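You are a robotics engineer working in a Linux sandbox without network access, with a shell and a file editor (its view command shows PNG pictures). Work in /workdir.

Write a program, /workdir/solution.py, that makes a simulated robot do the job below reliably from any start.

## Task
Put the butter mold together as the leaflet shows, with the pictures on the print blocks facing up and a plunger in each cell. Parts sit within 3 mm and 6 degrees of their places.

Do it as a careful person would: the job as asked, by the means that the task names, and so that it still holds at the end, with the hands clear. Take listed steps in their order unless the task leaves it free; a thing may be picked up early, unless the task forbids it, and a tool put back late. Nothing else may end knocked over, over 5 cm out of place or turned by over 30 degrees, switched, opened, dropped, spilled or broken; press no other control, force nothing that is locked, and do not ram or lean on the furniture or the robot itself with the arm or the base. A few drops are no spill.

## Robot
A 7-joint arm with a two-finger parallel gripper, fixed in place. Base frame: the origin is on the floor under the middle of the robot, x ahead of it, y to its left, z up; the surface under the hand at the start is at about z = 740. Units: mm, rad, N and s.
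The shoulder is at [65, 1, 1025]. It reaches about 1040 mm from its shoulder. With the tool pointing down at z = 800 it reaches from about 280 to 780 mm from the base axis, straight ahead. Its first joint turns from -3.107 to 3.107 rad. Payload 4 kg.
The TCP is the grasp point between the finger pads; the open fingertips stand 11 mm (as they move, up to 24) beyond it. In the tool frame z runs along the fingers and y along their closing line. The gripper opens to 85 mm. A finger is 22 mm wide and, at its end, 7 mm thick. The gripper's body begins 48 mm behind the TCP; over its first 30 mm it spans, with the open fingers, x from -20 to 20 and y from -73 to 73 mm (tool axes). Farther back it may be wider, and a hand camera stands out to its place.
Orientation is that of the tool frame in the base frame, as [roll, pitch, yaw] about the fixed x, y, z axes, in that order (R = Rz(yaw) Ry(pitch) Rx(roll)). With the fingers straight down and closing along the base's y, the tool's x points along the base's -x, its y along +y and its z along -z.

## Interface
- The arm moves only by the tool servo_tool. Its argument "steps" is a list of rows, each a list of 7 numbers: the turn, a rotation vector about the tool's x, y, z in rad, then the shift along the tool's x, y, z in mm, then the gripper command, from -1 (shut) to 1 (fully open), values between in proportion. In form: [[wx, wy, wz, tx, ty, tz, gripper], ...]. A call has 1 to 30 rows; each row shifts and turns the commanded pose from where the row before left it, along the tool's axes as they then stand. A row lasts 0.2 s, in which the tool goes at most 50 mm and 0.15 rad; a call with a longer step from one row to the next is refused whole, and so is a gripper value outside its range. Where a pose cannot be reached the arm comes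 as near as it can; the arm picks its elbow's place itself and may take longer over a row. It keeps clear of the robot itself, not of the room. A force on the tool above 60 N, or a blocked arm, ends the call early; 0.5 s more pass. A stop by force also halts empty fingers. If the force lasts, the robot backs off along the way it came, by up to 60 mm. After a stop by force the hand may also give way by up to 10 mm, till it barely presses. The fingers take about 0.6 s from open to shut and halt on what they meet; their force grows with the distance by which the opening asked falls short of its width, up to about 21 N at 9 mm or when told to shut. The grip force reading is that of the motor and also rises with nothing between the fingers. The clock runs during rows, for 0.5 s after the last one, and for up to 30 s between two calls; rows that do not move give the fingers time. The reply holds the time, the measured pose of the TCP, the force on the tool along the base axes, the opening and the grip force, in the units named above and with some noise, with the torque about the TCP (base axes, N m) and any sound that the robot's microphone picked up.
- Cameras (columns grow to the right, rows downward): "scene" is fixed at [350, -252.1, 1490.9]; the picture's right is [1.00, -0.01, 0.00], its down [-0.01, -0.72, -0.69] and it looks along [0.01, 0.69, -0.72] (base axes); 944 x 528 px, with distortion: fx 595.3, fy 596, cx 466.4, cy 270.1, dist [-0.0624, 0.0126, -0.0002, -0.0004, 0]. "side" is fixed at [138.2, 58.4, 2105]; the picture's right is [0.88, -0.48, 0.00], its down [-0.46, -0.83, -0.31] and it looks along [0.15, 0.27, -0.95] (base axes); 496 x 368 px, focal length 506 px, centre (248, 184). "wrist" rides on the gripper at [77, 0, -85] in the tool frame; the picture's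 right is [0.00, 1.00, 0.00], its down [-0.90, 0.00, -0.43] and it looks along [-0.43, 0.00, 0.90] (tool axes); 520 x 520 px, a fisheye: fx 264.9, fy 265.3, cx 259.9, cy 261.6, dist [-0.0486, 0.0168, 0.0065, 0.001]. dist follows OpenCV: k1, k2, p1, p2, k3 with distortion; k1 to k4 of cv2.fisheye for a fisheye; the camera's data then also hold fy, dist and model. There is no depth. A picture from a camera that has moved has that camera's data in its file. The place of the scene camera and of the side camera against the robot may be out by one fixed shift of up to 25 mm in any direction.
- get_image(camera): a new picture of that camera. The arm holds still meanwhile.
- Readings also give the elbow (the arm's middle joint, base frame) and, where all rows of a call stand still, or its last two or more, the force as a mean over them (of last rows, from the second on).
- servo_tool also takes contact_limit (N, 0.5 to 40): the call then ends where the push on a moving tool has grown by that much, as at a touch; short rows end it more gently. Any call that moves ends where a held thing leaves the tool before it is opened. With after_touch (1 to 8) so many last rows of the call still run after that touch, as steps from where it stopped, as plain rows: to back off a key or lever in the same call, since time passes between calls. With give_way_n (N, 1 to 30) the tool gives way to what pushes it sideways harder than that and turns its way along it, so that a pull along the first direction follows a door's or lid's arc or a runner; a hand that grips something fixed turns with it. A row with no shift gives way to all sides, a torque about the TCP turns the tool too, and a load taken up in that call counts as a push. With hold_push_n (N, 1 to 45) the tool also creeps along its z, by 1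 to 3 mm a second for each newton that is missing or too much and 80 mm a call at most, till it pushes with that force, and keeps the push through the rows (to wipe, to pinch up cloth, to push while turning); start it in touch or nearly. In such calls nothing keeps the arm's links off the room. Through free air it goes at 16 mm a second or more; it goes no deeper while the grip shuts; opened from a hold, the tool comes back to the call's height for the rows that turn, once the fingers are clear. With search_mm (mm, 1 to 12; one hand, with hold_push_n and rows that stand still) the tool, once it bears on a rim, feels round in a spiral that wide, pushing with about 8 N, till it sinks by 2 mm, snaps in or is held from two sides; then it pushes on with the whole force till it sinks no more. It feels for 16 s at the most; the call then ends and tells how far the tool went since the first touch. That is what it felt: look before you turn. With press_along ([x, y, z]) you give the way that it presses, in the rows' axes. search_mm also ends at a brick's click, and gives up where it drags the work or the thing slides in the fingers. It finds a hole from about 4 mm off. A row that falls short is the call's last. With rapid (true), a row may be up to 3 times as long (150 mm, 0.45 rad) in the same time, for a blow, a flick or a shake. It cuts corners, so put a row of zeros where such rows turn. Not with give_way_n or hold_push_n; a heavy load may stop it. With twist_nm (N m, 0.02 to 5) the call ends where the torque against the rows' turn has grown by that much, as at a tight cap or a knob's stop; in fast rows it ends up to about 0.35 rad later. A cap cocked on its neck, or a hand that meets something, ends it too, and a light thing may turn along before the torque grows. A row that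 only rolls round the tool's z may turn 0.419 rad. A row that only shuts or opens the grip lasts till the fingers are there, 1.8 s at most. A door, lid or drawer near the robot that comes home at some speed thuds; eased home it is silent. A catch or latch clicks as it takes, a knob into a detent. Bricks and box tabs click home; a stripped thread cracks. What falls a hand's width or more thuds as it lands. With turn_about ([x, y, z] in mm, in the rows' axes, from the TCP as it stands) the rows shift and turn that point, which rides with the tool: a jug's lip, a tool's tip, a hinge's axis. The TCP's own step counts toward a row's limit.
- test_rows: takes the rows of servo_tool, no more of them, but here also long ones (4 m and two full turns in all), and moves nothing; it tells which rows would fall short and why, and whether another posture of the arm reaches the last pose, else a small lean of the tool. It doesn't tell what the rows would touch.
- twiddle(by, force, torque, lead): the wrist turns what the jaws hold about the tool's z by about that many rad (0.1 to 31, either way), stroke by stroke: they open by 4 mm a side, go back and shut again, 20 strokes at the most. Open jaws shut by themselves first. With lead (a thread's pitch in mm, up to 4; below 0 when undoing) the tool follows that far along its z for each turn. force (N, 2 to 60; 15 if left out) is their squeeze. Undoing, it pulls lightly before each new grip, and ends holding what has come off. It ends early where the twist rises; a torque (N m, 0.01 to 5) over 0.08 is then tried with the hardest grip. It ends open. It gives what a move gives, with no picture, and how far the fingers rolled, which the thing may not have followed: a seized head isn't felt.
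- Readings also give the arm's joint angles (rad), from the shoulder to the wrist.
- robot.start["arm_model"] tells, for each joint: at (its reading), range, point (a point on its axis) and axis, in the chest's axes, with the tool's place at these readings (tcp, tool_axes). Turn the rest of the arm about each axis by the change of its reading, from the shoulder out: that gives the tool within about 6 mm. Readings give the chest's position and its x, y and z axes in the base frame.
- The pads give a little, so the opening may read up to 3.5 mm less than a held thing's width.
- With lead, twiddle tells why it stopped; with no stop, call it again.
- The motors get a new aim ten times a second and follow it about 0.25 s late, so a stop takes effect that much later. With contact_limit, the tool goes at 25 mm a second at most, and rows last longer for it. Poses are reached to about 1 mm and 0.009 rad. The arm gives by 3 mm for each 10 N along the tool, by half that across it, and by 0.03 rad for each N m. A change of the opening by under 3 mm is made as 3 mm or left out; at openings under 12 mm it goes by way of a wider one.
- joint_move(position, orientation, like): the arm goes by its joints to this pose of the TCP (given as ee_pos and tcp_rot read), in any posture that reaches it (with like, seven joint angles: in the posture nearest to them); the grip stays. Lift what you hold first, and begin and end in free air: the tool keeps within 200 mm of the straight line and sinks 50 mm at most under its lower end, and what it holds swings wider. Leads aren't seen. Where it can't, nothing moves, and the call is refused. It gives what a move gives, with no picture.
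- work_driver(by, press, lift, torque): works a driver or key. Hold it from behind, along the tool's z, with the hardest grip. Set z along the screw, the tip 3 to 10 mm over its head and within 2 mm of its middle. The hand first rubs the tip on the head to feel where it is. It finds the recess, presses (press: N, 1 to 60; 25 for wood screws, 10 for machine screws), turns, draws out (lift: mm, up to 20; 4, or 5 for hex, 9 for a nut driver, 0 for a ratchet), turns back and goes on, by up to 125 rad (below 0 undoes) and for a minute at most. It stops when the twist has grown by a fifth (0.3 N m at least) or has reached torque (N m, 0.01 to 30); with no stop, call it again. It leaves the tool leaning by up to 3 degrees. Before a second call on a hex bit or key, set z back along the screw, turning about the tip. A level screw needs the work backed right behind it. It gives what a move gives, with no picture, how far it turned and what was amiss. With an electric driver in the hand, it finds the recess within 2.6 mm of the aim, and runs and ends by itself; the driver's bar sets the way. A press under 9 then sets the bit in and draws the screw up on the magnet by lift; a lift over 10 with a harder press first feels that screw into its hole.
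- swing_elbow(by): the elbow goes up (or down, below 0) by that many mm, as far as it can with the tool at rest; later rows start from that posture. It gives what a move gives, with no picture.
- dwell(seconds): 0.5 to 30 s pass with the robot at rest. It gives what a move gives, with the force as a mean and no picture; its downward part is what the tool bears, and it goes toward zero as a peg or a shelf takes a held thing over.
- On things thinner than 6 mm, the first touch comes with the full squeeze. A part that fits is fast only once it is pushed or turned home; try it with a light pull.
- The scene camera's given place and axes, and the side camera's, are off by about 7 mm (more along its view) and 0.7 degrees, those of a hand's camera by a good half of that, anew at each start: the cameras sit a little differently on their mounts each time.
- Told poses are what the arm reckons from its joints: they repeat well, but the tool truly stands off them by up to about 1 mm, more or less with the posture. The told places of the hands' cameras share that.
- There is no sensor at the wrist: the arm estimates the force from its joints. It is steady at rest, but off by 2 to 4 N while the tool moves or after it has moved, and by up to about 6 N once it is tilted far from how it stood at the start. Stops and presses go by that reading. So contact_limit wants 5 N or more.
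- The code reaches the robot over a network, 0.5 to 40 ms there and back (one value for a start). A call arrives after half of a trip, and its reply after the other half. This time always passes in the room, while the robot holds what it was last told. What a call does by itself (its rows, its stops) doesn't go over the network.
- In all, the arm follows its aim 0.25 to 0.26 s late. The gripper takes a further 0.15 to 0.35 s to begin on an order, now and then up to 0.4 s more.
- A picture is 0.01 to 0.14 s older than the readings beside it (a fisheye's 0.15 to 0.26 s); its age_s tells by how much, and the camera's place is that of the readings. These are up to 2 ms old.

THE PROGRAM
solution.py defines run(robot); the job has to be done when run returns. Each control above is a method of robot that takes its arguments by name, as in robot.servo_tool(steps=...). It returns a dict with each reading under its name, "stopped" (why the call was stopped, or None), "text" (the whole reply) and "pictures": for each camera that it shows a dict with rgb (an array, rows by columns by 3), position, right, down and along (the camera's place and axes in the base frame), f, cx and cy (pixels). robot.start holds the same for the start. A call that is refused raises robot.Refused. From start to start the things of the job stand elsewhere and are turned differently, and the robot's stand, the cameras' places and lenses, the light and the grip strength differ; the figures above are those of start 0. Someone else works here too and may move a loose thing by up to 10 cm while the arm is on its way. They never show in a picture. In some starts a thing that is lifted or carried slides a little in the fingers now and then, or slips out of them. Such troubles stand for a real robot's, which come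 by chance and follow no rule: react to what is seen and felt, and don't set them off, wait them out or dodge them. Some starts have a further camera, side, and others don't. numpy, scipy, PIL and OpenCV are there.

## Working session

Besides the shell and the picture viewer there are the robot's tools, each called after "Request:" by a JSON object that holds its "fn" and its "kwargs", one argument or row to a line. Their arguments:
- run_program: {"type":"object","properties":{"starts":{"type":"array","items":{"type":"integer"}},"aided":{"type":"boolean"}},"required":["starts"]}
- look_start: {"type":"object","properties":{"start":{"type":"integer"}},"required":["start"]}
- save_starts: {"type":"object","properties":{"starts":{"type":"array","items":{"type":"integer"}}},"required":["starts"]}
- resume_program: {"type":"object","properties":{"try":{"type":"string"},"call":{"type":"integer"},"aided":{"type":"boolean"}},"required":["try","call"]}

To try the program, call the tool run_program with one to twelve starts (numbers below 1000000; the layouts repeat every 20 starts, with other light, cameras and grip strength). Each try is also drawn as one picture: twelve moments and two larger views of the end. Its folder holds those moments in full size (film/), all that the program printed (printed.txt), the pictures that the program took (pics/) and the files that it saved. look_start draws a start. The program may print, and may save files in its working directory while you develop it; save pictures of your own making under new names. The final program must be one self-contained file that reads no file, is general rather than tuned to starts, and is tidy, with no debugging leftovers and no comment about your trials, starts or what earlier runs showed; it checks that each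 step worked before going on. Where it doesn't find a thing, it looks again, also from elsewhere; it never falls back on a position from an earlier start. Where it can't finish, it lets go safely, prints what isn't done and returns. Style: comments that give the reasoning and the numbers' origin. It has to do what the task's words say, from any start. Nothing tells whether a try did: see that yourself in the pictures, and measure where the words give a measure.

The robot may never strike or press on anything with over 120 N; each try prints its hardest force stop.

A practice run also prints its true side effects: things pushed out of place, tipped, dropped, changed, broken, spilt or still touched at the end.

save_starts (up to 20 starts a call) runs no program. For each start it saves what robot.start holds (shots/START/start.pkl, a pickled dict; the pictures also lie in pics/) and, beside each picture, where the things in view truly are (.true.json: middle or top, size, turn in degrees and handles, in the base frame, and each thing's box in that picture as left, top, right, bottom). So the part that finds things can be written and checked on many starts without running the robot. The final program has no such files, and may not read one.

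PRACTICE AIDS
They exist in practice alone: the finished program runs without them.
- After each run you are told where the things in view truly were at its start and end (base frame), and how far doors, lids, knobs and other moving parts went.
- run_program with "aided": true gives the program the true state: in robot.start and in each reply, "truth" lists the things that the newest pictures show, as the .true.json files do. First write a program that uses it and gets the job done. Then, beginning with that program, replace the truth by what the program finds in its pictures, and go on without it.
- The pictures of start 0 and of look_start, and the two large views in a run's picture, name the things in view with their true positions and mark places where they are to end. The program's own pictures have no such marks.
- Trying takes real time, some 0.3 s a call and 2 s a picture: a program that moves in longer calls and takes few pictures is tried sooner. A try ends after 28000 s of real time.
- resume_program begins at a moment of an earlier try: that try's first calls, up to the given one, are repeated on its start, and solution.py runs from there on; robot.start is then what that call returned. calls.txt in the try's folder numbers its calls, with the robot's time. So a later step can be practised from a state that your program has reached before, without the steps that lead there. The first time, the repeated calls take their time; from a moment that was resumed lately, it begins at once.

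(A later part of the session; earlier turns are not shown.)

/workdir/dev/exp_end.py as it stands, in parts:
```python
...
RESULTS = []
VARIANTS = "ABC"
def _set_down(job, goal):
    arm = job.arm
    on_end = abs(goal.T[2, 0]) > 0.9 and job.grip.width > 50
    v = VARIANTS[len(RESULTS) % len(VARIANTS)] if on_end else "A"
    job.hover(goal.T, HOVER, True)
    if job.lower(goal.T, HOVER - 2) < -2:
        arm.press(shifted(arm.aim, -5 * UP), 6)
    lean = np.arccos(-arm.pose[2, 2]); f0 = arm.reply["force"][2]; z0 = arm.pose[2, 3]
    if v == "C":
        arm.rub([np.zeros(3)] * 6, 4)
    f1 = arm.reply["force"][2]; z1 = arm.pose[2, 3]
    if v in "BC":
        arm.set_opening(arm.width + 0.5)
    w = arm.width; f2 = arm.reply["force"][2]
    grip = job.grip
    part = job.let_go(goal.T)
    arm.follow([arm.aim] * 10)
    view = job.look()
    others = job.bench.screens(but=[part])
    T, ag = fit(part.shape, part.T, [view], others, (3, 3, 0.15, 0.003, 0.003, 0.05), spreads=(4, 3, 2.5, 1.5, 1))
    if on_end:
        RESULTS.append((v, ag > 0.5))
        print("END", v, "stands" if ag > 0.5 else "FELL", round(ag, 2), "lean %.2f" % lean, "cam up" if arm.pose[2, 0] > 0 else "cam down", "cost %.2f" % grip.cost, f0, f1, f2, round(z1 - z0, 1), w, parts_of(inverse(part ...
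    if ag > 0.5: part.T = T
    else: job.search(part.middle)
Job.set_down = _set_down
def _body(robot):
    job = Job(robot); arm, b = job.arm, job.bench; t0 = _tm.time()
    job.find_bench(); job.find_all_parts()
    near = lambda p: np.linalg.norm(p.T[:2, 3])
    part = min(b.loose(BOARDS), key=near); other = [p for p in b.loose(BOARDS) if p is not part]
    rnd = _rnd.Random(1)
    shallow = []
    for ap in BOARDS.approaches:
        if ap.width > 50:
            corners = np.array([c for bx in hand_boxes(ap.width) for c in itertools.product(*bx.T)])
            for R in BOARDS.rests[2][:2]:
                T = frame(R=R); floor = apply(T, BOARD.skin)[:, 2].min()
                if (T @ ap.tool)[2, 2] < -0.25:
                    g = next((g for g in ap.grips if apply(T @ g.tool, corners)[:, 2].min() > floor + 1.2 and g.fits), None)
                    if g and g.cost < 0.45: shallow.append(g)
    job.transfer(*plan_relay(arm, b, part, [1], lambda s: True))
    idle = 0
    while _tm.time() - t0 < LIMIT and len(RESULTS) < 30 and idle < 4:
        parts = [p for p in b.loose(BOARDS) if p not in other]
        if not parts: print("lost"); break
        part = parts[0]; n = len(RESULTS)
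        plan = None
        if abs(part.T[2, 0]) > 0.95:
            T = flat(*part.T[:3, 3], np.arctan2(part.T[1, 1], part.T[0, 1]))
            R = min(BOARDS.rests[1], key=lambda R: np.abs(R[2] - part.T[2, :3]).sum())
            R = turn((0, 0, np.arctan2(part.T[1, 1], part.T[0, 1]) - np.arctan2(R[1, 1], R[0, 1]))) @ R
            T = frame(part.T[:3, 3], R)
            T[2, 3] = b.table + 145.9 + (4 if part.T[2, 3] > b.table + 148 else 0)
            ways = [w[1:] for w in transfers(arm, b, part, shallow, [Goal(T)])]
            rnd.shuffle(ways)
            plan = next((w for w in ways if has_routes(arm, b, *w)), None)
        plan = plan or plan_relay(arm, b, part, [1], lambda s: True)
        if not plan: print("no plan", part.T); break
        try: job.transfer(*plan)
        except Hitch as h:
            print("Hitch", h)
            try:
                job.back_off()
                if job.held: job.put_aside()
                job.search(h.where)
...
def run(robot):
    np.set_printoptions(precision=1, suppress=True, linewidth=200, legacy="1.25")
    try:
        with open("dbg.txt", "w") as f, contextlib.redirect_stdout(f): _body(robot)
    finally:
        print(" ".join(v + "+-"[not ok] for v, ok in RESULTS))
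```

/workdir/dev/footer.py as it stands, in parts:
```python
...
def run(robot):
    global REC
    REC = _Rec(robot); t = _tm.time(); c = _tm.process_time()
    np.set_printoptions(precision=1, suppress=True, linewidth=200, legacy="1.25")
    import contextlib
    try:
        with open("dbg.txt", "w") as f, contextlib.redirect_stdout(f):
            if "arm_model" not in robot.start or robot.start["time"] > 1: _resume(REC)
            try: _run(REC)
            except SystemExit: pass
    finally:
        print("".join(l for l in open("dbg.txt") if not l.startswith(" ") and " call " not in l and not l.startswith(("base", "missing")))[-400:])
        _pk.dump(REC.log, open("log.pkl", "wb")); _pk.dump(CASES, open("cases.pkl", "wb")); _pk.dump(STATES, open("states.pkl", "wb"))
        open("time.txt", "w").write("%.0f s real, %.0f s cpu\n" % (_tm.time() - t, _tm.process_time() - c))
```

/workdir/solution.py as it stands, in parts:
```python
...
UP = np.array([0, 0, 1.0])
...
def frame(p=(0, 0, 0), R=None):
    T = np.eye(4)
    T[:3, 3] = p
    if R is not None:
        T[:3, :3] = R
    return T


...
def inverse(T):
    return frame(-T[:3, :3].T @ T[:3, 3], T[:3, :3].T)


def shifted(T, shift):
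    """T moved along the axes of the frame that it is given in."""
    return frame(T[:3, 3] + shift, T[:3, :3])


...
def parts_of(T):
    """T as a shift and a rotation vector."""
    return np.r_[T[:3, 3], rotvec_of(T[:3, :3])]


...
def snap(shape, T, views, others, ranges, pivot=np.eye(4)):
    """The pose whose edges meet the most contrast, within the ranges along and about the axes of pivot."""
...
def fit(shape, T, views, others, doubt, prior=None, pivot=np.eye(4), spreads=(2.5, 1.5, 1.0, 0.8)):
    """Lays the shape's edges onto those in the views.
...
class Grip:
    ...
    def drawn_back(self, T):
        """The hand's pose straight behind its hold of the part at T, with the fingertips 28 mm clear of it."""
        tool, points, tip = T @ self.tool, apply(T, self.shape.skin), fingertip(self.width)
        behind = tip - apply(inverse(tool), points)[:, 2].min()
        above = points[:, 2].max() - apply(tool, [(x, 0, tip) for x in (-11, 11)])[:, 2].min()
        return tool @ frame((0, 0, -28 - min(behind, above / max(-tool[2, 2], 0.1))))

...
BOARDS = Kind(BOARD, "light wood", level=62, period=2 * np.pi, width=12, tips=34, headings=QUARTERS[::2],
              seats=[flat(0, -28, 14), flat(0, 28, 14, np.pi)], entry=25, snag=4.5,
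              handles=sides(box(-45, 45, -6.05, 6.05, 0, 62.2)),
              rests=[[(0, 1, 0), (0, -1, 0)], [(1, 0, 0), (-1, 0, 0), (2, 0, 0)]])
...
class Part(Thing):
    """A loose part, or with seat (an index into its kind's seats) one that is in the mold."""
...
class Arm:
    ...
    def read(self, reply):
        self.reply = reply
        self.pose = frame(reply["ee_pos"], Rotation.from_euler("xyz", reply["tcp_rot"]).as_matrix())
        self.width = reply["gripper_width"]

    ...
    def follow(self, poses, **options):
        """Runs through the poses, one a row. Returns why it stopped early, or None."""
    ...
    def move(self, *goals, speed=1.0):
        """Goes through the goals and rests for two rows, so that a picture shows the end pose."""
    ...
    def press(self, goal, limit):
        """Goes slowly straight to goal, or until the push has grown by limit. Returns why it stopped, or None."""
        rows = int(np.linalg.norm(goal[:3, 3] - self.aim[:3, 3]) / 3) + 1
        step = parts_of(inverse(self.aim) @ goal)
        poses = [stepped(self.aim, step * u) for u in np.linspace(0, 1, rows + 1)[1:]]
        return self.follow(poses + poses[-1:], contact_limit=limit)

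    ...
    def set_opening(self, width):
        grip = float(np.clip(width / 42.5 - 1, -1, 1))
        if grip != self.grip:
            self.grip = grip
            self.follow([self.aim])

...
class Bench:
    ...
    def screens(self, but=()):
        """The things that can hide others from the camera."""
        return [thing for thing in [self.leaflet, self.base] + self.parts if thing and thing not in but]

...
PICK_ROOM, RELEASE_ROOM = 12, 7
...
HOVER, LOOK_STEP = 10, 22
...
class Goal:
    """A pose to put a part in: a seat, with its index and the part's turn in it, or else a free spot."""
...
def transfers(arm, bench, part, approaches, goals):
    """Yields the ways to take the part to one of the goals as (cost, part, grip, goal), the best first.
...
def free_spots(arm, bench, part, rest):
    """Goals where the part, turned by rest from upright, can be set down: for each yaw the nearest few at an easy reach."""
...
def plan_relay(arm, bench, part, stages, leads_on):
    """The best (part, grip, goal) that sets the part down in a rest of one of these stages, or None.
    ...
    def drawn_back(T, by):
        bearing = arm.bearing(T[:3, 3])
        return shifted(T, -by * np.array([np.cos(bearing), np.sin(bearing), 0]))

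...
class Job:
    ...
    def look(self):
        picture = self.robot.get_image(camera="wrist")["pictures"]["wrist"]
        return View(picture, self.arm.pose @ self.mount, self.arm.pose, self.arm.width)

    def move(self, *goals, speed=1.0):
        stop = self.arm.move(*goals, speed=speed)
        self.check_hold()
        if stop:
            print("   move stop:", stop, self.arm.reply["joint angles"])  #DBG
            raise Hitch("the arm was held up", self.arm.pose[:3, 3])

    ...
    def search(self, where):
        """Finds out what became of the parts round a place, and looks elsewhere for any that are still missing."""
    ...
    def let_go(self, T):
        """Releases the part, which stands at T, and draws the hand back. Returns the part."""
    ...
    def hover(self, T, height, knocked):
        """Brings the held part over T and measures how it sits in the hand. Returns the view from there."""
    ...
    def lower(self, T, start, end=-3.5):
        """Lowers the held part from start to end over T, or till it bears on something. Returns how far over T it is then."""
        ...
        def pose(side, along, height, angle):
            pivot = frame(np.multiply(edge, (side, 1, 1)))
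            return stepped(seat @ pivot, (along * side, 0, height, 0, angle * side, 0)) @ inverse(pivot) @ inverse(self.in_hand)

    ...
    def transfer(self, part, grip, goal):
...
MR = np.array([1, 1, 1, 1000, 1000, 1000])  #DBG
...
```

Request:
{"fn": "run_program", "kwargs": {
  "starts": [0,6,8]
}}

```text
start 0: the program ran to its end; ended at 294 s after 120 calls; force stops 0; side effects: none; picture: runs/050_start0/film.png
truly, at the start (base frame, mm): marble mold base middle [281.0, 454.0, 752.0], turned 1.0 degrees; print block middle [360.0, 209.0, 754.0], turned -42.0 degrees; print block middle [408.0, 261.0, 754.0], turned -42.0 degrees; print block middle [455.0, 312.0, 754.0], turned -42.0 degrees; print block middle [674.0, 396.0, 750.0], turned 118.0 degrees; grooved side board middle [-9.0, 739.0, 775.0], turned 45.0 degrees; grooved side board middle [33.0, 697.0, 775.0], turned 45.0 degrees; mold divider middle [13.0, 562.0, 777.0], turned 45.0 degrees; mold divider middle [52.0, 601.0, 777.0], turned 45.0 degrees; mold divider middle [90.0, 640.0, 777.0], turned 45.0 degrees; mold divider middle [129.0, 680.0, 777.0], turned 45.0 degrees; mold divider middle [168.0, 719.0, 777.0], turned 45.0 degrees; mold clamp middle [655.0, 303.0, 767.0], turned -134.0 degrees; mold clamp middle [568.0, 228.0, 771.0], turned 164.0 degrees; butter plunger middle [418.0, 156.0, 780.0], turned -42.0 degrees; butter plunger middle [471.0, 235.0, 780.0], turned -155.0 degrees
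truly, at the end (base frame, mm): marble mold base middle [281.0, 454.0, 752.0], turned 1.0 degrees; print block middle [360.0, 209.0, 754.0], turned -42.0 degrees; print block middle [408.0, 261.0, 754.0], turned -42.0 degrees; print block middle [455.0, 312.0, 754.0], turned -42.0 degrees; print block middle [674.0, 396.0, 750.0], turned 118.0 degrees; grooved side board middle [-9.0, 739.0, 775.0], turned 45.0 degrees; grooved side board middle [243.0, 742.0, 756.0], turned -104.0 degrees; mold divider middle [13.0, 562.0, 777.0], turned 45.0 degrees; mold divider middle [52.0, 601.0, 777.0], turned 45.0 degrees; mold divider middle [90.0, 641.0, 777.0], turned 45.0 degrees; mold divider middle [129.0, 680.0, 777.0], turned 45.0 degrees; mold divider middle [168.0, 719.0, 777.0], turned 45.0 degrees; mold clamp middle [655.0, 303.0, 767.0], turned -134.0 degrees; mold clamp middle [568.0, 228.0, 771.0], turned 164.0 degrees; butter plunger middle [418.0, 156.0, 780.0], turned -42.0 degrees; butter plunger middle [471.0, 235.0, 780.0], turned -155.0 degrees
A-

start 6: the program ran to its end; ended at 459 s after 160 calls; force stops 0; side effects: mold side2 on the floor; picture: runs/050_start6/film.png
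truly, at the start (base frame, mm): marble mold base middle [471.0, 332.0, 752.0], turned 63.0 degrees; print block middle [582.0, 65.0, 754.0], turned -48.0 degrees; print block middle [633.0, 112.0, 754.0], turned -48.0 degrees; print block middle [685.0, 159.0, 754.0], turned -48.0 degrees; print block middle [748.0, 202.0, 754.0], turned 67.0 degrees; grooved side board middle [200.0, 564.0, 775.0], turned 58.0 degrees; grooved side board middle [251.0, 531.0, 775.0], turned 58.0 degrees; mold divider middle [259.0, 396.0, 777.0], turned 58.0 degrees; mold divider middle [289.0, 442.0, 777.0], turned 58.0 degrees; mold divider middle [318.0, 488.0, 777.0], turned 58.0 degrees; mold divider middle [348.0, 535.0, 777.0], turned 58.0 degrees; mold divider middle [377.0, 581.0, 777.0], turned 58.0 degrees; mold clamp middle [885.0, 114.0, 767.0], turned 31.0 degrees; mold clamp middle [833.0, 82.0, 771.0], turned 79.0 degrees; butter plunger middle [634.0, 7.0, 780.0], turned -48.0 degrees; butter plunger middle [712.0, 20.0, 780.0], turned 140.0 degrees
truly, at the end (base frame, mm): marble mold base middle [471.0, 332.0, 752.0], turned 63.0 degrees; print block middle [582.0, 65.0, 754.0], turned -48.0 degrees; print block middle [633.0, 112.0, 754.0], turned -48.0 degrees; print block middle [685.0, 159.0, 754.0], turned -48.0 degrees; print block middle [748.0, 202.0, 754.0], turned 67.0 degrees; grooved side board middle [200.0, 564.0, 775.0], turned 58.0 degrees; grooved side board middle [173.0, 352.0, 6.0], turned -127.0 degrees; mold divider middle [283.0, 380.0, 777.0], turned 57.0 degrees; mold divider middle [289.0, 442.0, 777.0], turned 58.0 degrees; mold divider middle [318.0, 488.0, 777.0], turned 58.0 degrees; mold divider middle [348.0, 535.0, 777.0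], turned 58.0 degrees; mold divider middle [377.0, 581.0, 777.0], turned 58.0 degrees; mold clamp middle [885.0, 114.0, 767.0], turned 31.0 degrees; mold clamp middle [833.0, 82.0, 771.0], turned 79.0 degrees; butter plunger middle [634.0, 7.0, 780.0], turned -48.0 degrees; butter plunger middle [712.0, 20.0, 780.0], turned 140.0 degrees

start 8: the program ran to its end; ended at 363 s after 138 calls; force stops 0; side effects: none; picture: runs/050_start8/film.png
truly, at the start (base frame, mm): marble mold base middle [272.0, 481.0, 752.0], turned 45.0 degrees; print block middle [412.0, 175.0, 754.0], turned -46.0 degrees; print block middle [462.0, 224.0, 754.0], turned -46.0 degrees; print block middle [512.0, 273.0, 754.0], turned -46.0 degrees; print block middle [668.0, 399.0, 750.0], turned -135.0 degrees; grooved side board middle [30.0, 715.0, 775.0], turned 41.0 degrees; grooved side board middle [70.0, 670.0, 775.0], turned 41.0 degrees; mold divider middle [40.0, 537.0, 777.0], turned 41.0 degrees; mold divider middle [81.0, 573.0, 777.0], turned 41.0 degrees; mold divider middle [123.0, 609.0, 777.0], turned 41.0 degrees; mold divider middle [164.0, 646.0, 777.0], turned 41.0 degrees; mold divider middle [205.0, 682.0, 777.0], turned 41.0 degrees; mold clamp middle [542.0, 79.0, 771.0], turned 89.0 degrees; mold clamp middle [643.0, 150.0, 771.0], turned 132.0 degrees; butter plunger middle [466.0, 119.0, 780.0], turned -46.0 degrees; butter plunger middle [516.0, 168.0, 780.0], turned -46.0 degrees
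truly, at the end (base frame, mm): marble mold base middle [272.0, 481.0, 752.0], turned 45.0 degrees; print block middle [412.0, 175.0, 754.0], turned -46.0 degrees; print block middle [462.0, 224.0, 754.0], turned -46.0 degrees; print block middle [512.0, 273.0, 754.0], turned -46.0 degrees; print block middle [668.0, 399.0, 750.0], turned -135.0 degrees; grooved side board middle [30.0, 715.0, 775.0], turned 41.0 degrees; grooved side board middle [414.0, 381.0, 886.0], turned -134.0 degrees; mold divider middle [40.0, 537.0, 777.0], turned 41.0 degrees; mold divider middle [81.0, 573.0, 777.0], turned 41.0 degrees; mold divider middle [123.0, 609.0, 777.0], turned 41.0 degrees; mold divider middle [164.0, 646.0, 777.0], turned 41.0 degrees; mold divider middle [205.0, 682.0, 777.0], turned 41.0 degrees; mold clamp middle [542.0, 79.0, 771.0], turned 89.0 degrees; mold clamp middle [643.0, 150.0, 771.0], turned 132.0 degrees; butter plunger middle [466.0, 119.0, 780.0], turned -46.0 degrees; butter plunger middle [516.0, 168.0, 780.0], turned -46.0 degrees
```

```bash
cd /workdir; for s in 0 6 8; do echo "== $s"; cat runs/050_start$s/printed.txt; grep -E "^board|^END|no plan|lost|Hitch|forget|fallen|after|offset|in hand|stop" runs/050_start$s/dbg.txt | cut -c1-150 | head -32; done
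```

```text
== 0
A-
board to None lean 0.6 t 96.4 call 0 width 12 cost 0.0 end lean 0.97
   offset [-0.7  0.4  0.2  1.3 -2.  -1.8] width 12.1 20.5 [2.9, 1.9, 0.8]
   in hand [-4.4  0.1  0.2  1.3  8.7  0. ] 0.91 width 12.1
   after  [-2.  -0.1  1.4 -1.4  3.9  2.2] stopped in row [1.9 3.6 0.4]
board to None lean 0.52 t 140.1 call 0 width 12.1 cost 0.17 end lean 0.52
   offset [-0.3  0.5  0.3  2.7 -6.   0.2] width 12.1 20.4 [1.5, 2.4, 0.6]
   in hand [ 0.   0.1 -0.   1.7 -0.5  0.4] 0.87 width 12.1
   after  [-1.2 -0.3  0.1 -4.3  4.9  3. ]  [1.2 1.8 5.2]
board to None lean 0.52 t 193.7 call 0 width 62.2 cost 0.32 end lean 0.52
   offset [ 0.7  0.3 -1.1 -1.6 -0.5  2.1] width 61.9 20.6 [2.9, 1.5, 1.5]
   in hand [ 0.2  0.2 -0.1  2.1 -3.4 -0.5] 0.95 width 61.9
   after  [ 0.8  0.3 -0.4  2.6  1.   3.5]  [1.1 1.5 3.6]
END A FELL 0.31 lean 0.53 cam down cost 0.32 3.6 3.6 3.6 0.0 61.9 [-1.  -0.1 -0.  -0.  -0.1 14.2] 232.8
   forget board [172.8 605.6 885.7] 90 1036
   fallen board [213.4 749.2 756.6] [ 0.1 -1.  -0. ] 0.89 False None
no plan [[ -0.2  -0.    1.  213.4]
== 6

board to None lean 0.3 t 98.2 call 0 width 12 cost 0.0 end lean 1.27
   offset [-0.7  0.5  0.3 -0.6 -1.  -0.1] width 12.0 43.8 [-1.8, 1.6, 0.4]
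   in hand [-0.  -0.3  0.1  0.6 -0.8  0.8] 0.95 width 12.0
   after  [ 1.2 -0.8 -0.2 -1.  -4.1 -3.7]  [-0.6  2.4  8.2]
   forget divider [258.8 395.1 744.1] 195 563
   forget board [222.2 544.7 889.5] 40 746
   fallen divider [283.  380.2 743.6] [ 0. -0.  1.] 0.8 True None
lost
== 8

board to None lean 0.6 t 95.7 call 0 width 12 cost 0.0 end lean 0.97
   offset [-0.7  0.6  0.8 -1.3  0.  -0.3] width 12.1 30.7 [0.3, -0.2, 1.1]
   in hand [-0.  -0.2  0.  -1.   0.9  0. ] 0.94 width 12.1
   after  [ 0.4  0.2  0.7 -0.7  1.1 -1.2]  [ 1.6 -0.8  5. ]
board to None lean 0.52 t 141.2 call 0 width 12.1 cost 0.17 end lean 0.52
   offset [-0.1 -0.3 -0.1  2.8 -3.1  2.8] width 12.1 31.0 [2.3, -0.8, 0.5]
   in hand [ 0.  -0.1 -0.1  1.8 -0.6 -0. ] 0.97 width 12.1
   after  [-0.4  0.1  0.2 -1.2 -2.3  0.4]  [ 1.1 -2.   6.2]
board to None lean 0.52 t 195.8 call 0 width 12.1 cost 0.17 end lean 0.52
   offset [-0.4 -0.5  0.2  0.7 -5.9 -1.2] width 12.1 30.3 [1.6, -1.0, 0.1]
   in hand [-0.  -0.1 -0.  -1.5  0.4 -0. ] 0.97 width 12.1
   after  [-0.6  1.1 -0.   4.8  3.  -2.8] stopped in row [ 1.7 -0.3  0.3]
board to None lean 0.52 t 249.2 call 0 width 12.1 cost 0.17 end lean 0.52
   offset [ 0.1 -0.8 -0.3 -3.7 -1.   0.2] width 12.1 31.3 [1.1, -1.0, 0.7]
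   in hand [-0.  -0.1 -0.  -2.6  0.8  0. ] 1.0 width 12.1
   after  [-0.7  1.4  0.2  3.4 -1.8  0.5]  [ 1.3 -2.5  6.3]
board to None lean 0.52 t 302.8 call 0 width 12.1 cost 0.17 end lean 0.52
   offset [-0.4 -0.8 -0.7 -6.9  0.4 -1.1] width 12.1 31.2 [-0.6, -1.3, 1.3]
   in hand [ 0.1 -0.1 -0.1 -1.  -0.9 -0. ] 0.98 width 12.1
   after  [-0.4  1.4  0.6  4.4 -1.1  0.4] stopped in row [ 0.5 -0.2 -0.2]
```

```bash
cd /workdir; python3 - <<'E'
s=open('dev/exp_end.py').read()
a=s.index("    part = job.let_go(goal.T)"); b=s.index("    if on_end:")
s=s[:a]+'''    was = arm.pose @ job.in_hand
    part, job.held = Part(job.held.kind, goal.T), None
    job.bench.parts.append(part)
    others = job.bench.screens(but=[part])
    def tilt(tag):
        view = job.look()
        foot = frame((-145.9 * np.sign(was[2, 0]), 0, 31))
        T = snap(part.shape, was, [view], others, (0, 0, 0, 0, 0.02, 0.12), foot)
        T, ag = fit(part.shape, T, [view], others, (1, 1, 1, 0.01, 0.02, 0.03), pivot=foot)
        print("   TILT", tag, parts_of(inverse(was @ foot) @ T @ foot) * MR, round(ag, 2), arm.reply["time"], arm.width, arm.reply["force"], "heard" in arm.reply["text"])
        return view
    if on_end: tilt("held")
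    arm.set_opening(arm.width + RELEASE_ROOM)
    if on_end:
        tilt("open")
        for i in range(2):
            arm.follow([arm.aim]); tilt("wait")
    back = grip.drawn_back(goal.T) - goal.T @ grip.tool
    job.move(shifted(arm.aim, back[:3, 3]), speed=0.5)
    if on_end: tilt("back")
    arm.follow([arm.aim] * 6)
    view = job.look()
    T, ag = fit(part.shape, part.T, [view], others, (3, 3, 0.15, 0.003, 0.003, 0.05), spreads=(4, 3, 2.5, 1.5, 1))
'''+s[b:]
s=s.replace('VARIANTS = "ABC"','VARIANTS = "A"').replace("    else: job.search(part.middle)","    else: raise SystemExit").replace("    finally:\n","    except SystemExit: pass\n    finally:\n")
s=s.replace("            ways = [w[1:] for w in transfers(arm, b, part, shallow, [Goal(T)])]\n            rnd.shuffle(ways)","            ways = [w[1:] for w in transfers(arm, b, part, shallow, [Goal(T)])] or [w[1:] for w in itertools.islice(transfers(arm, b, part, shallow, free_spots(arm, b, part, min(BOARDS.rests[1], key=lambda R: np.abs(R[2] - part.T[2, :3]).sum()))), 6)]\n            rnd.shuffle(ways)")
s=s.replace("len(RESULTS) < 30","len(RESULTS) < 8")
open('dev/exp_end.py','w').write(s)
E
cat src/*.py dev/exp_end.py > solution.py && python3 -m py_compile solution.py
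```

```text
(no output)
```

Request:
{"fn": "run_program", "kwargs": {
  "starts": [0,6,8,2]
}}

```text
start 0: the program ran to its end; ended at 380 s after 246 calls; force stops 0; side effects: none; picture: runs/051_start0/film.png
truly, at the start (base frame, mm): marble mold base middle [281.0, 454.0, 752.0], turned 1.0 degrees; print block middle [360.0, 209.0, 754.0], turned -42.0 degrees; print block middle [408.0, 261.0, 754.0], turned -42.0 degrees; print block middle [455.0, 312.0, 754.0], turned -42.0 degrees; print block middle [674.0, 396.0, 750.0], turned 118.0 degrees; grooved side board middle [-9.0, 739.0, 775.0], turned 45.0 degrees; grooved side board middle [33.0, 697.0, 775.0], turned 45.0 degrees; mold divider middle [13.0, 562.0, 777.0], turned 45.0 degrees; mold divider middle [52.0, 601.0, 777.0], turned 45.0 degrees; mold divider middle [90.0, 640.0, 777.0], turned 45.0 degrees; mold divider middle [129.0, 680.0, 777.0], turned 45.0 degrees; mold divider middle [168.0, 719.0, 777.0], turned 45.0 degrees; mold clamp middle [655.0, 303.0, 767.0], turned -134.0 degrees; mold clamp middle [568.0, 228.0, 771.0], turned 164.0 degrees; butter plunger middle [418.0, 156.0, 780.0], turned -42.0 degrees; butter plunger middle [471.0, 235.0, 780.0], turned -155.0 degrees
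truly, at the end (base frame, mm): marble mold base middle [281.0, 454.0, 752.0], turned 1.0 degrees; print block middle [360.0, 209.0, 754.0], turned -42.0 degrees; print block middle [408.0, 261.0, 754.0], turned -42.0 degrees; print block middle [455.0, 312.0, 754.0], turned -42.0 degrees; print block middle [674.0, 396.0, 750.0], turned 118.0 degrees; grooved side board middle [-9.0, 739.0, 775.0], turned 45.0 degrees; grooved side board middle [240.0, 768.0, 755.0], turned -119.0 degrees; mold divider middle [13.0, 562.0, 777.0], turned 45.0 degrees; mold divider middle [52.0, 601.0, 777.0], turned 45.0 degrees; mold divider middle [90.0, 640.0, 777.0], turned 45.0 degrees; mold divider middle [126.0, 682.0, 777.0], turned 46.0 degrees; mold divider middle [138.0, 747.0, 777.0], turned 47.0 degrees; mold clamp middle [655.0, 303.0, 767.0], turned -134.0 degrees; mold clamp middle [568.0, 228.0, 771.0], turned 164.0 degrees; butter plunger middle [418.0, 156.0, 780.0], turned -42.0 degrees; butter plunger middle [471.0, 235.0, 780.0], turned -155.0 degrees
A+ A+ A+ A+ A+ A-

start 6: the program ran to its end; ended at 385 s after 140 calls; force stops 0; side effects: none; picture: runs/051_start6/film.png
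truly, at the start (base frame, mm): marble mold base middle [471.0, 332.0, 752.0], turned 63.0 degrees; print block middle [582.0, 65.0, 754.0], turned -48.0 degrees; print block middle [633.0, 112.0, 754.0], turned -48.0 degrees; print block middle [685.0, 159.0, 754.0], turned -48.0 degrees; print block middle [748.0, 202.0, 754.0], turned 67.0 degrees; grooved side board middle [200.0, 564.0, 775.0], turned 58.0 degrees; grooved side board middle [251.0, 531.0, 775.0], turned 58.0 degrees; mold divider middle [259.0, 396.0, 777.0], turned 58.0 degrees; mold divider middle [289.0, 442.0, 777.0], turned 58.0 degrees; mold divider middle [318.0, 488.0, 777.0], turned 58.0 degrees; mold divider middle [348.0, 535.0, 777.0], turned 58.0 degrees; mold divider middle [377.0, 581.0, 777.0], turned 58.0 degrees; mold clamp middle [885.0, 114.0, 767.0], turned 31.0 degrees; mold clamp middle [833.0, 82.0, 771.0], turned 79.0 degrees; butter plunger middle [634.0, 7.0, 780.0], turned -48.0 degrees; butter plunger middle [712.0, 20.0, 780.0], turned 140.0 degrees
truly, at the end (base frame, mm): marble mold base middle [471.0, 332.0, 752.0], turned 63.0 degrees; print block middle [582.0, 65.0, 754.0], turned -48.0 degrees; print block middle [633.0, 112.0, 754.0], turned -48.0 degrees; print block middle [685.0, 159.0, 754.0], turned -48.0 degrees; print block middle [748.0, 202.0, 754.0], turned 67.0 degrees; grooved side board middle [200.0, 564.0, 775.0], turned 58.0 degrees; grooved side board middle [252.0, 533.0, 890.0], turned 109.0 degrees; mold divider middle [259.0, 396.0, 777.0], turned 58.0 degrees; mold divider middle [289.0, 442.0, 777.0], turned 58.0 degrees; mold divider middle [318.0, 488.0, 777.0], turned 58.0 degrees; mold divider middle [348.0, 535.0, 777.0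], turned 58.0 degrees; mold divider middle [377.0, 581.0, 777.0], turned 58.0 degrees; mold clamp middle [885.0, 114.0, 767.0], turned 31.0 degrees; mold clamp middle [833.0, 82.0, 771.0], turned 79.0 degrees; butter plunger middle [634.0, 7.0, 780.0], turned -48.0 degrees; butter plunger middle [712.0, 20.0, 780.0], turned 140.0 degrees

start 8: the program ran to its end; ended at 368 s after 138 calls; force stops 0; side effects: none; picture: runs/051_start8/film.png
truly, at the start (base frame, mm): marble mold base middle [272.0, 481.0, 752.0], turned 45.0 degrees; print block middle [412.0, 175.0, 754.0], turned -46.0 degrees; print block middle [462.0, 224.0, 754.0], turned -46.0 degrees; print block middle [512.0, 273.0, 754.0], turned -46.0 degrees; print block middle [668.0, 399.0, 750.0], turned -135.0 degrees; grooved side board middle [30.0, 715.0, 775.0], turned 41.0 degrees; grooved side board middle [70.0, 670.0, 775.0], turned 41.0 degrees; mold divider middle [40.0, 537.0, 777.0], turned 41.0 degrees; mold divider middle [81.0, 573.0, 777.0], turned 41.0 degrees; mold divider middle [123.0, 609.0, 777.0], turned 41.0 degrees; mold divider middle [164.0, 646.0, 777.0], turned 41.0 degrees; mold divider middle [205.0, 682.0, 777.0], turned 41.0 degrees; mold clamp middle [542.0, 79.0, 771.0], turned 89.0 degrees; mold clamp middle [643.0, 150.0, 771.0], turned 132.0 degrees; butter plunger middle [466.0, 119.0, 780.0], turned -46.0 degrees; butter plunger middle [516.0, 168.0, 780.0], turned -46.0 degrees
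truly, at the end (base frame, mm): marble mold base middle [272.0, 481.0, 752.0], turned 45.0 degrees; print block middle [412.0, 175.0, 754.0], turned -46.0 degrees; print block middle [462.0, 224.0, 754.0], turned -46.0 degrees; print block middle [512.0, 273.0, 754.0], turned -46.0 degrees; print block middle [668.0, 399.0, 750.0], turned -135.0 degrees; grooved side board middle [30.0, 715.0, 775.0], turned 41.0 degrees; grooved side board middle [410.0, 381.0, 886.0], turned 59.0 degrees; mold divider middle [40.0, 537.0, 777.0], turned 41.0 degrees; mold divider middle [81.0, 573.0, 777.0], turned 41.0 degrees; mold divider middle [123.0, 609.0, 777.0], turned 41.0 degrees; mold divider middle [164.0, 646.0, 777.0], turned 41.0 degrees; mold divider middle [205.0, 682.0, 777.0], turned 41.0 degrees; mold clamp middle [542.0, 79.0, 771.0], turned 89.0 degrees; mold clamp middle [643.0, 150.0, 771.0], turned 132.0 degrees; butter plunger middle [466.0, 119.0, 780.0], turned -46.0 degrees; butter plunger middle [516.0, 168.0, 780.0], turned -46.0 degrees

start 2: the program ran to its end; ended at 316 s after 118 calls; force stops 0; side effects: mold side2 is still touched; picture: runs/051_start2/film.png
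truly, at the start (base frame, mm): marble mold base middle [458.0, 417.0, 752.0], turned -48.0 degrees; print block middle [509.0, 137.0, 754.0], turned -47.0 degrees; print block middle [560.0, 185.0, 754.0], turned -47.0 degrees; print block middle [611.0, 233.0, 754.0], turned -47.0 degrees; print block middle [775.0, 309.0, 750.0], turned -100.0 degrees; grooved side board middle [136.0, 664.0, 775.0], turned 43.0 degrees; grooved side board middle [177.0, 620.0, 775.0], turned 43.0 degrees; mold divider middle [152.0, 487.0, 777.0], turned 43.0 degrees; mold divider middle [192.0, 524.0, 777.0], turned 43.0 degrees; mold divider middle [232.0, 562.0, 777.0], turned 43.0 degrees; mold divider middle [272.0, 600.0, 777.0], turned 43.0 degrees; mold divider middle [312.0, 638.0, 777.0], turned 43.0 degrees; mold clamp middle [679.0, 48.0, 769.0], turned 73.0 degrees; mold clamp middle [736.0, 144.0, 771.0], turned -47.0 degrees; butter plunger middle [547.0, 89.0, 780.0], turned 141.0 degrees; butter plunger middle [613.0, 128.0, 780.0], turned -47.0 degrees
truly, at the end (base frame, mm): marble mold base middle [458.0, 417.0, 752.0], turned -48.0 degrees; print block middle [509.0, 137.0, 754.0], turned -47.0 degrees; print block middle [560.0, 185.0, 754.0], turned -47.0 degrees; print block middle [611.0, 233.0, 754.0], turned -47.0 degrees; print block middle [775.0, 309.0, 750.0], turned -100.0 degrees; grooved side board middle [136.0, 664.0, 775.0], turned 43.0 degrees; grooved side board middle [203.0, 286.0, 746.0], turned 69.0 degrees; mold divider middle [152.0, 487.0, 777.0], turned 43.0 degrees; mold divider middle [192.0, 524.0, 777.0], turned 43.0 degrees; mold divider middle [232.0, 562.0, 777.0], turned 43.0 degrees; mold divider middle [272.0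, 600.0, 777.0], turned 43.0 degrees; mold divider middle [312.0, 638.0, 777.0], turned 43.0 degrees; mold clamp middle [679.0, 48.0, 769.0], turned 73.0 degrees; mold clamp middle [736.0, 144.0, 771.0], turned -47.0 degrees; butter plunger middle [547.0, 89.0, 780.0], turned 141.0 degrees; butter plunger middle [613.0, 128.0, 780.0], turned -47.0 degrees
```

```bash
cd /workdir; grep -E "^board|^END|no plan|lost|Hitch|after|TILT|stop" runs/051_start0/dbg.txt | cut -c1-120 | tail -32; echo; grep -E "^board|^END|no plan|lost|Hitch|after|TILT|stop" runs/051_start2/dbg.txt | cut -c1-150 | tail; tail -5 runs/051_start2/calls.txt | cut -c1-200
```

```text
board to None lean 0.51 t 271.3 call 0 width 62.2 cost 0.32 end lean 0.52
   after  [ 0.2  1.4  0.1  0.9 -1.5  1.7]  [3.7 1.6 4.4]
   TILT held [ 0.6 -0.7 -0.2 -1.1  2.7 -4.5] 1.0 290.5 61.9 [3.7, 1.6, 4.4] False
   TILT open [ 0.6 -0.4 -0.2 -0.5  1.9 -7.5] 0.99 292.4 69.7 [3.2, 2.0, 1.0] False
   TILT wait [ 0.6 -0.5 -0.2 -1.4  1.9 -3.8] 0.99 293.2 69.7 [3.2, 1.8, 1.1] False
   TILT wait [ 0.7 -0.5 -0.2 -0.1  2.  -4.2] 0.99 294.0 69.7 [3.4, 2.0, 0.9] False
   TILT back [ 0.3  0.2  0.  -0.2  1.2 -4.2] 0.9 297.2 69.7 [2.2, 3.6, 0.1] False
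END A stands 0.97 lean 0.53 cam down cost 0.32 4.4 4.4 4.4 0.0 61.9 [ 0.4  1.6  0.1 -0.1  0.7 -8.8] 299.0
board to None lean 0.51 t 299.0 call 0 width 62.2 cost 0.32 end lean 0.52
   after  [ 0.5  0.6 -0.5 -2.2 -1.5  7.2]  [3.1 3.4 6.5]
   TILT held [ 0.5 -0.4 -0.1 -0.1  0.8 -1.7] 0.98 317.9 61.9 [3.1, 3.4, 6.5] False
   TILT open [  0.7  -0.3  -0.1   0.    1.6 -13.5] 0.99 320.0 69.7 [2.5, 3.8, 3.2] False
   TILT wait [ 0.5 -0.3 -0.1 -0.3  2.  -0.7] 0.99 320.8 69.7 [2.3, 3.8, 3.3] False
   TILT wait [ 0.6 -0.3 -0.1 -0.4  1.9 -4.6] 1.0 321.6 69.7 [2.2, 3.8, 3.3] False
   TILT back [  0.1  -0.3   0.3  -0.2   0.8 -13.3] 0.96 324.8 69.7 [2.7, 1.7, -1.2] False
END A stands 0.95 lean 0.53 cam down cost 0.32 6.5 6.5 6.5 0.0 61.9 [ 0.5  2.2  0.1 -0.1 -0.7 -7.2] 326.6
board to None lean 0.52 t 326.6 call 0 width 62.2 cost 0.32 end lean 0.52
   after  [ 0.3  0.7 -0.1 -2.4  0.3  4.4]  [2.9 0.6 4. ]
   TILT held [ 0.4 -0.3 -0.1  0.5  0.9 -1.6] 1.0 344.4 61.9 [2.9, 0.6, 4.0] False
   TILT open [ 0.4 -0.  -0.1 -0.4  1.2 -5.4] 1.0 346.0 69.7 [2.5, 0.9, 1.1] False
   TILT wait [ 0.5 -0.1 -0.2  0.3  1.1 -5.2] 1.0 346.8 69.7 [2.5, 1.0, 1.0] False
   TILT wait [ 0.6 -0.2 -0.1  0.4  1.  -5.5] 1.0 347.6 69.7 [2.5, 0.7, 1.2] False
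   TILT back [  0.2  -0.2  -0.   -0.4  -1.2 -11.2] 0.95 350.8 69.7 [3.1, 2.9, -0.8] False
END A stands 0.95 lean 0.53 cam down cost 0.32 4.0 4.0 4.0 0.0 61.9 [ 0.4  1.9 -0.3  0.  -1.2 -5.2] 352.6
board to None lean 0.52 t 352.6 call 0 width 62.2 cost 0.32 end lean 0.52
   after  [ 0.2  1.  -0.7  0.7 -1.1  3.1]  [3.4 2.1 6.8]
   TILT held [ 0.7 -0.5 -0.1  0.8  2.  -3.5] 1.0 371.4 61.9 [3.4, 2.1, 6.8] False
   TILT open [  0.4  -0.1  -0.1   1.3   2.  -51.8] 0.97 373.0 69.7 [2.7, 2.5, 2.9] False
   TILT wait [ 0.   0.  -0.   0.  -4.1 85.2] 0.1 373.8 69.7 [2.9, 2.3, 3.1] False
   TILT wait [ 0.   0.   0.   0.  -4.2 85.5] 0.07 374.6 69.7 [2.8, 2.4, 3.0] False
   TILT back [ -0.    0.   -0.    0.1 -19.7 -47.6] 0.17 377.8 69.7 [3.0, 2.4, 0.0] False
END A FELL 0.09 lean 0.53 cam down cost 0.32 6.8 6.8 6.8 0.0 61.9 [-0.1  0.2 -0.  -0.  -0.  -3.2] 379.6

board to None lean 0.45 t 104.7 call 0 width 12 cost 0.0 end lean 1.12
   after  [-0.9  0.3  0.1  1.4 -1.2 -1.7] stopped in row [-0.6 -2.5  4.7]
board to None lean 0.52 t 155.1 call 0 width 12.1 cost 0.17 end lean 0.52
   after  [-0.7  0.8  0.9  3.3 -1.  -0.9] stopped in row [-0.8 -1.2  3.5]
board to None lean 0.52 t 210.8 call 0 width 12.1 cost 0.17 end lean 0.52
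   after  [-0.1  1.7  0.6  3.3 -2.9 -2.1]  [-2.2 -2.6 11.4]
board to None lean 0.52 t 263.2 call 0 width 12.1 cost 0.17 end lean 0.52
   after  [-0.3  1.1  0.8  3.3 -3.  -2.7] stopped in row [-0.7 -0.7  4.9]
114 309.7 s servo_tool
115 310.8 s servo_tool
116 313.7 s servo_tool
117 315.5 s servo_tool
118 315.5 s get_image
```

```bash
cd /workdir; python3 - <<'E'
s=open('dev/exp_end.py').read()
a=s.index("def _set_down"); b=s.index("Job.set_down")
s=s[:a]+'''def _set_down(job, goal):
    arm = job.arm
    on_end = job.grip.width > 50
    v = VARIANTS[len(RESULTS) % len(VARIANTS)] if on_end else "B"
    job.hover(goal.T, HOVER, True)
    free = arm.reply["force"][2]
    if job.lower(goal.T, HOVER - 2) < -2:
        arm.press(shifted(arm.aim, -5 * UP), 6)
    lean = np.arccos(-arm.pose[2, 2]); f0 = arm.reply["force"][2]; stopped = bool(arm.reply["stopped"])
    if v in "DE":
        arm.aim = arm.pose
        arm.follow([arm.aim] * 2)
    f1 = arm.reply["force"][2]
    grip = job.grip
    was = arm.pose @ job.in_hand
    part, job.held = Part(job.held.kind, goal.T), None
    job.bench.parts.append(part)
    others = job.bench.screens(but=[part])
    tilts = []
    def tilt():
        view = job.look()
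        foot = frame((-145.9 * np.sign(was[2, 0]), 0, 31))
        T = snap(part.shape, was, [view], others, (0, 0, 0, 0, 0.02, 0.08), foot)
        T, ag = fit(part.shape, T, [view], others, (1, 1, 1, 0.01, 0.02, 0.03), pivot=foot)
        tilts.append(1000 * parts_of(inverse(was @ foot) @ T @ foot)[5] if ag > 0.5 else 99)
    if on_end: tilt()
    w0 = arm.width
    if v in "BD":
        arm.set_opening(arm.width + 0.5)
    w = arm.width; f2 = arm.reply["force"][2]
    if on_end and v in "BD": tilt()
    arm.set_opening(w0 + RELEASE_ROOM)
    f3 = arm.reply["force"][2]
    if on_end:
        tilt()
        for i in range(3):
            arm.follow([arm.aim] * (1 + i % 2)); tilt()
    back = grip.drawn_back(goal.T) - goal.T @ grip.tool
    job.move(shifted(arm.aim, back[:3, 3]), speed=0.5)
    arm.follow([arm.aim] * 15)
    view = job.look()
    T, ag = fit(part.shape, part.T, [view], others, (3, 3, 0.15, 0.003, 0.003, 0.05), spreads=(4, 3, 2.5, 1.5, 1))
    if on_end:
        RESULTS.append((v, ag > 0.5))
        print("END", v, "stands" if ag > 0.5 else "FELL", "lean %.2f" % lean, "up" if arm.pose[2, 0] > 0 else "dn", int(stopped), np.array([free, f0, f1, f2, f3]), round(w - w0, 1), np.array(tilts), "ptp %.1f" % np.ptp(tilts[-4:]), flush=True)
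    if ag > 0.5: part.T = T
    else: raise SystemExit
'''+s[b:]
s=s.replace('VARIANTS = "A"','VARIANTS = "BD"').replace("len(RESULTS) < 8","len(RESULTS) < 14")
s=s.replace("plan = plan or plan_relay(arm, b, part, [1], lambda s: True)","plan = plan or plan_relay(arm, b, part, [1], good)")
s=s.replace("    job.transfer(*plan_relay(arm, b, part, [1], lambda s: True))","    good = lambda s: next(transfers(arm, b, part, shallow, [Goal(part.T)]), None)\n    job.transfer(*(plan_relay(arm, b, part, [1], good) or plan_relay(arm, b, part, [1], lambda s: True)))")
open('dev/exp_end.py','w').write(s)
E
cat src/*.py dev/exp_end.py > solution.py && python3 -m py_compile solution.py
```

```text
(no output)
```

Request:
{"fn": "run_program", "kwargs": {
  "starts": [0,8,2]
}}

```text
start 0: the program ran to its end; ended at 346 s after 183 calls; force stops 0; side effects: none; picture: runs/052_start0/film.png
truly, at the start (base frame, mm): marble mold base middle [281.0, 454.0, 752.0], turned 1.0 degrees; print block middle [360.0, 209.0, 754.0], turned -42.0 degrees; print block middle [408.0, 261.0, 754.0], turned -42.0 degrees; print block middle [455.0, 312.0, 754.0], turned -42.0 degrees; print block middle [674.0, 396.0, 750.0], turned 118.0 degrees; grooved side board middle [-9.0, 739.0, 775.0], turned 45.0 degrees; grooved side board middle [33.0, 697.0, 775.0], turned 45.0 degrees; mold divider middle [13.0, 562.0, 777.0], turned 45.0 degrees; mold divider middle [52.0, 601.0, 777.0], turned 45.0 degrees; mold divider middle [90.0, 640.0, 777.0], turned 45.0 degrees; mold divider middle [129.0, 680.0, 777.0], turned 45.0 degrees; mold divider middle [168.0, 719.0, 777.0], turned 45.0 degrees; mold clamp middle [655.0, 303.0, 767.0], turned -134.0 degrees;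 mold clamp middle [568.0, 228.0, 771.0], turned 164.0 degrees; butter plunger middle [418.0, 156.0, 780.0], turned -42.0 degrees; butter plunger middle [471.0, 235.0, 780.0], turned -155.0 degrees
truly, at the end (base frame, mm): marble mold base middle [281.0, 454.0, 752.0], turned 1.0 degrees; print block middle [360.0, 209.0, 754.0], turned -42.0 degrees; print block middle [408.0, 261.0, 754.0], turned -42.0 degrees; print block middle [455.0, 312.0, 754.0], turned -42.0 degrees; print block middle [674.0, 396.0, 750.0], turned 118.0 degrees; grooved side board middle [-9.0, 739.0, 775.0], turned 45.0 degrees; grooved side board middle [206.0, 745.0, 781.0], turned -105.0 degrees; mold divider middle [13.0, 562.0, 777.0], turned 45.0 degrees; mold divider middle [52.0, 601.0, 777.0], turned 45.0 degrees; mold divider middle [90.0, 640.0, 777.0], turned 45.0 degrees; mold divider middle [129.0, 680.0, 777.0], turned 45.0 degrees; mold divider middle [158.0, 722.0, 777.0], turned 45.0 degrees; mold clamp middle [655.0, 303.0, 767.0], turned -134.0 degrees; mold clamp middle [568.0, 228.0, 771.0], turned 164.0 degrees; butter plunger middle [418.0, 156.0, 780.0], turned -42.0 degrees; butter plunger middle [471.0, 235.0, 780.0], turned -155.0 degrees
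B+ D+ B-

start 8: the program ran to its end; ended at 214 s after 93 calls; force stops 0; side effects: none; picture: runs/052_start8/film.png
truly, at the start (base frame, mm): marble mold base middle [272.0, 481.0, 752.0], turned 45.0 degrees; print block middle [412.0, 175.0, 754.0], turned -46.0 degrees; print block middle [462.0, 224.0, 754.0], turned -46.0 degrees; print block middle [512.0, 273.0, 754.0], turned -46.0 degrees; print block middle [668.0, 399.0, 750.0], turned -135.0 degrees; grooved side board middle [30.0, 715.0, 775.0], turned 41.0 degrees; grooved side board middle [70.0, 670.0, 775.0], turned 41.0 degrees; mold divider middle [40.0, 537.0, 777.0], turned 41.0 degrees; mold divider middle [81.0, 573.0, 777.0], turned 41.0 degrees; mold divider middle [123.0, 609.0, 777.0], turned 41.0 degrees; mold divider middle [164.0, 646.0, 777.0], turned 41.0 degrees; mold divider middle [205.0, 682.0, 777.0], turned 41.0 degrees; mold clamp middle [542.0, 79.0, 771.0], turned 89.0 degrees; mold clamp middle [643.0, 150.0, 771.0], turned 132.0 degrees; butter plunger middle [466.0, 119.0, 780.0], turned -46.0 degrees; butter plunger middle [516.0, 168.0, 780.0], turned -46.0 degrees
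truly, at the end (base frame, mm): marble mold base middle [272.0, 481.0, 752.0], turned 45.0 degrees; print block middle [412.0, 175.0, 754.0], turned -46.0 degrees; print block middle [462.0, 224.0, 754.0], turned -46.0 degrees; print block middle [512.0, 273.0, 754.0], turned -46.0 degrees; print block middle [668.0, 399.0, 750.0], turned -135.0 degrees; grooved side board middle [30.0, 714.0, 775.0], turned 41.0 degrees; grooved side board middle [-7.0, 774.0, 792.0], turned -66.0 degrees; mold divider middle [40.0, 537.0, 777.0], turned 41.0 degrees; mold divider middle [81.0, 573.0, 777.0], turned 41.0 degrees; mold divider middle [123.0, 609.0, 777.0], turned 41.0 degrees; mold divider middle [164.0, 646.0, 777.0], turned 41.0 degrees; mold divider middle [205.0, 682.0, 777.0], turned 41.0 degrees; mold clamp middle [542.0, 79.0, 771.0], turned 89.0 degrees; mold clamp middle [643.0, 150.0, 771.0], turned 132.0 degrees; butter plunger middle [466.0, 119.0, 780.0], turned -46.0 degrees; butter plunger middle [516.0, 168.0, 780.0], turned -46.0 degrees
B-

start 2: the program ran to its end; ended at 209 s after 90 calls; force stops 0; side effects: none; picture: runs/052_start2/film.png
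truly, at the start (base frame, mm): marble mold base middle [458.0, 417.0, 752.0], turned -48.0 degrees; print block middle [509.0, 137.0, 754.0], turned -47.0 degrees; print block middle [560.0, 185.0, 754.0], turned -47.0 degrees; print block middle [611.0, 233.0, 754.0], turned -47.0 degrees; print block middle [775.0, 309.0, 750.0], turned -100.0 degrees; grooved side board middle [136.0, 664.0, 775.0], turned 43.0 degrees; grooved side board middle [177.0, 620.0, 775.0], turned 43.0 degrees; mold divider middle [152.0, 487.0, 777.0], turned 43.0 degrees; mold divider middle [192.0, 524.0, 777.0], turned 43.0 degrees; mold divider middle [232.0, 562.0, 777.0], turned 43.0 degrees; mold divider middle [272.0, 600.0, 777.0], turned 43.0 degrees; mold divider middle [312.0, 638.0, 777.0], turned 43.0 degrees; mold clamp middle [679.0, 48.0, 769.0], turned 73.0 degrees; mold clamp middle [736.0, 144.0, 771.0], turned -47.0 degrees; butter plunger middle [547.0, 89.0, 780.0], turned 141.0 degrees; butter plunger middle [613.0, 128.0, 780.0], turned -47.0 degrees
truly, at the end (base frame, mm): marble mold base middle [458.0, 417.0, 752.0], turned -48.0 degrees; print block middle [509.0, 137.0, 754.0], turned -47.0 degrees; print block middle [560.0, 185.0, 754.0], turned -47.0 degrees; print block middle [611.0, 233.0, 754.0], turned -47.0 degrees; print block middle [775.0, 309.0, 750.0], turned -100.0 degrees; grooved side board middle [136.0, 664.0, 775.0], turned 43.0 degrees; grooved side board middle [94.0, 735.0, 789.0], turned -65.0 degrees; mold divider middle [152.0, 487.0, 777.0], turned 43.0 degrees; mold divider middle [192.0, 524.0, 777.0], turned 43.0 degrees; mold divider middle [232.0, 562.0, 777.0], turned 43.0 degrees; mold divider middle [272.0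, 600.0, 777.0], turned 43.0 degrees; mold divider middle [312.0, 638.0, 777.0], turned 43.0 degrees; mold clamp middle [679.0, 48.0, 769.0], turned 73.0 degrees; mold clamp middle [736.0, 144.0, 771.0], turned -47.0 degrees; butter plunger middle [547.0, 89.0, 780.0], turned 141.0 degrees; butter plunger middle [613.0, 128.0, 780.0], turned -47.0 degrees
B-
```

```bash
cd /workdir; for s in 0 8 2; do echo "== $s"; grep -E "^END|no plan|lost|Hitch" runs/052_start$s/dbg.txt | cut -c1-150; done
```

```text
== 0
Hitch a board could not be gripped
END B stands lean 0.54 dn 0 [-0.3  5.2  5.2  1.8  1.8] 0.6 [  1.1 -14.4  -9.2  -3.   -5.4  -5.6] ptp 6.2
END D stands lean 0.53 dn 1 [3.7 0.2 2.  3.3 3.2] 0.6 [15.1 41.3 26.4 25.6 26.2 25.9] ptp 0.8
END B FELL lean 0.52 dn 0 [1.1 5.7 5.7 1.8 1.9] 0.6 [ -2.3 -92.6  99.   99.   99.   99. ] ptp 0.0
== 8
END B FELL lean 1.05 up 0 [-0.3  6.4  6.4  0.7  0.6] 0.3 [ 3. 99. 99. 99. 99. 99.] ptp 0.0
== 2
END B FELL lean 1.05 up 1 [3.2 3.9 3.9 4.  3.8] 0.4 [-0.9 99.  99.  99.  99.  99. ] ptp 0.0
```

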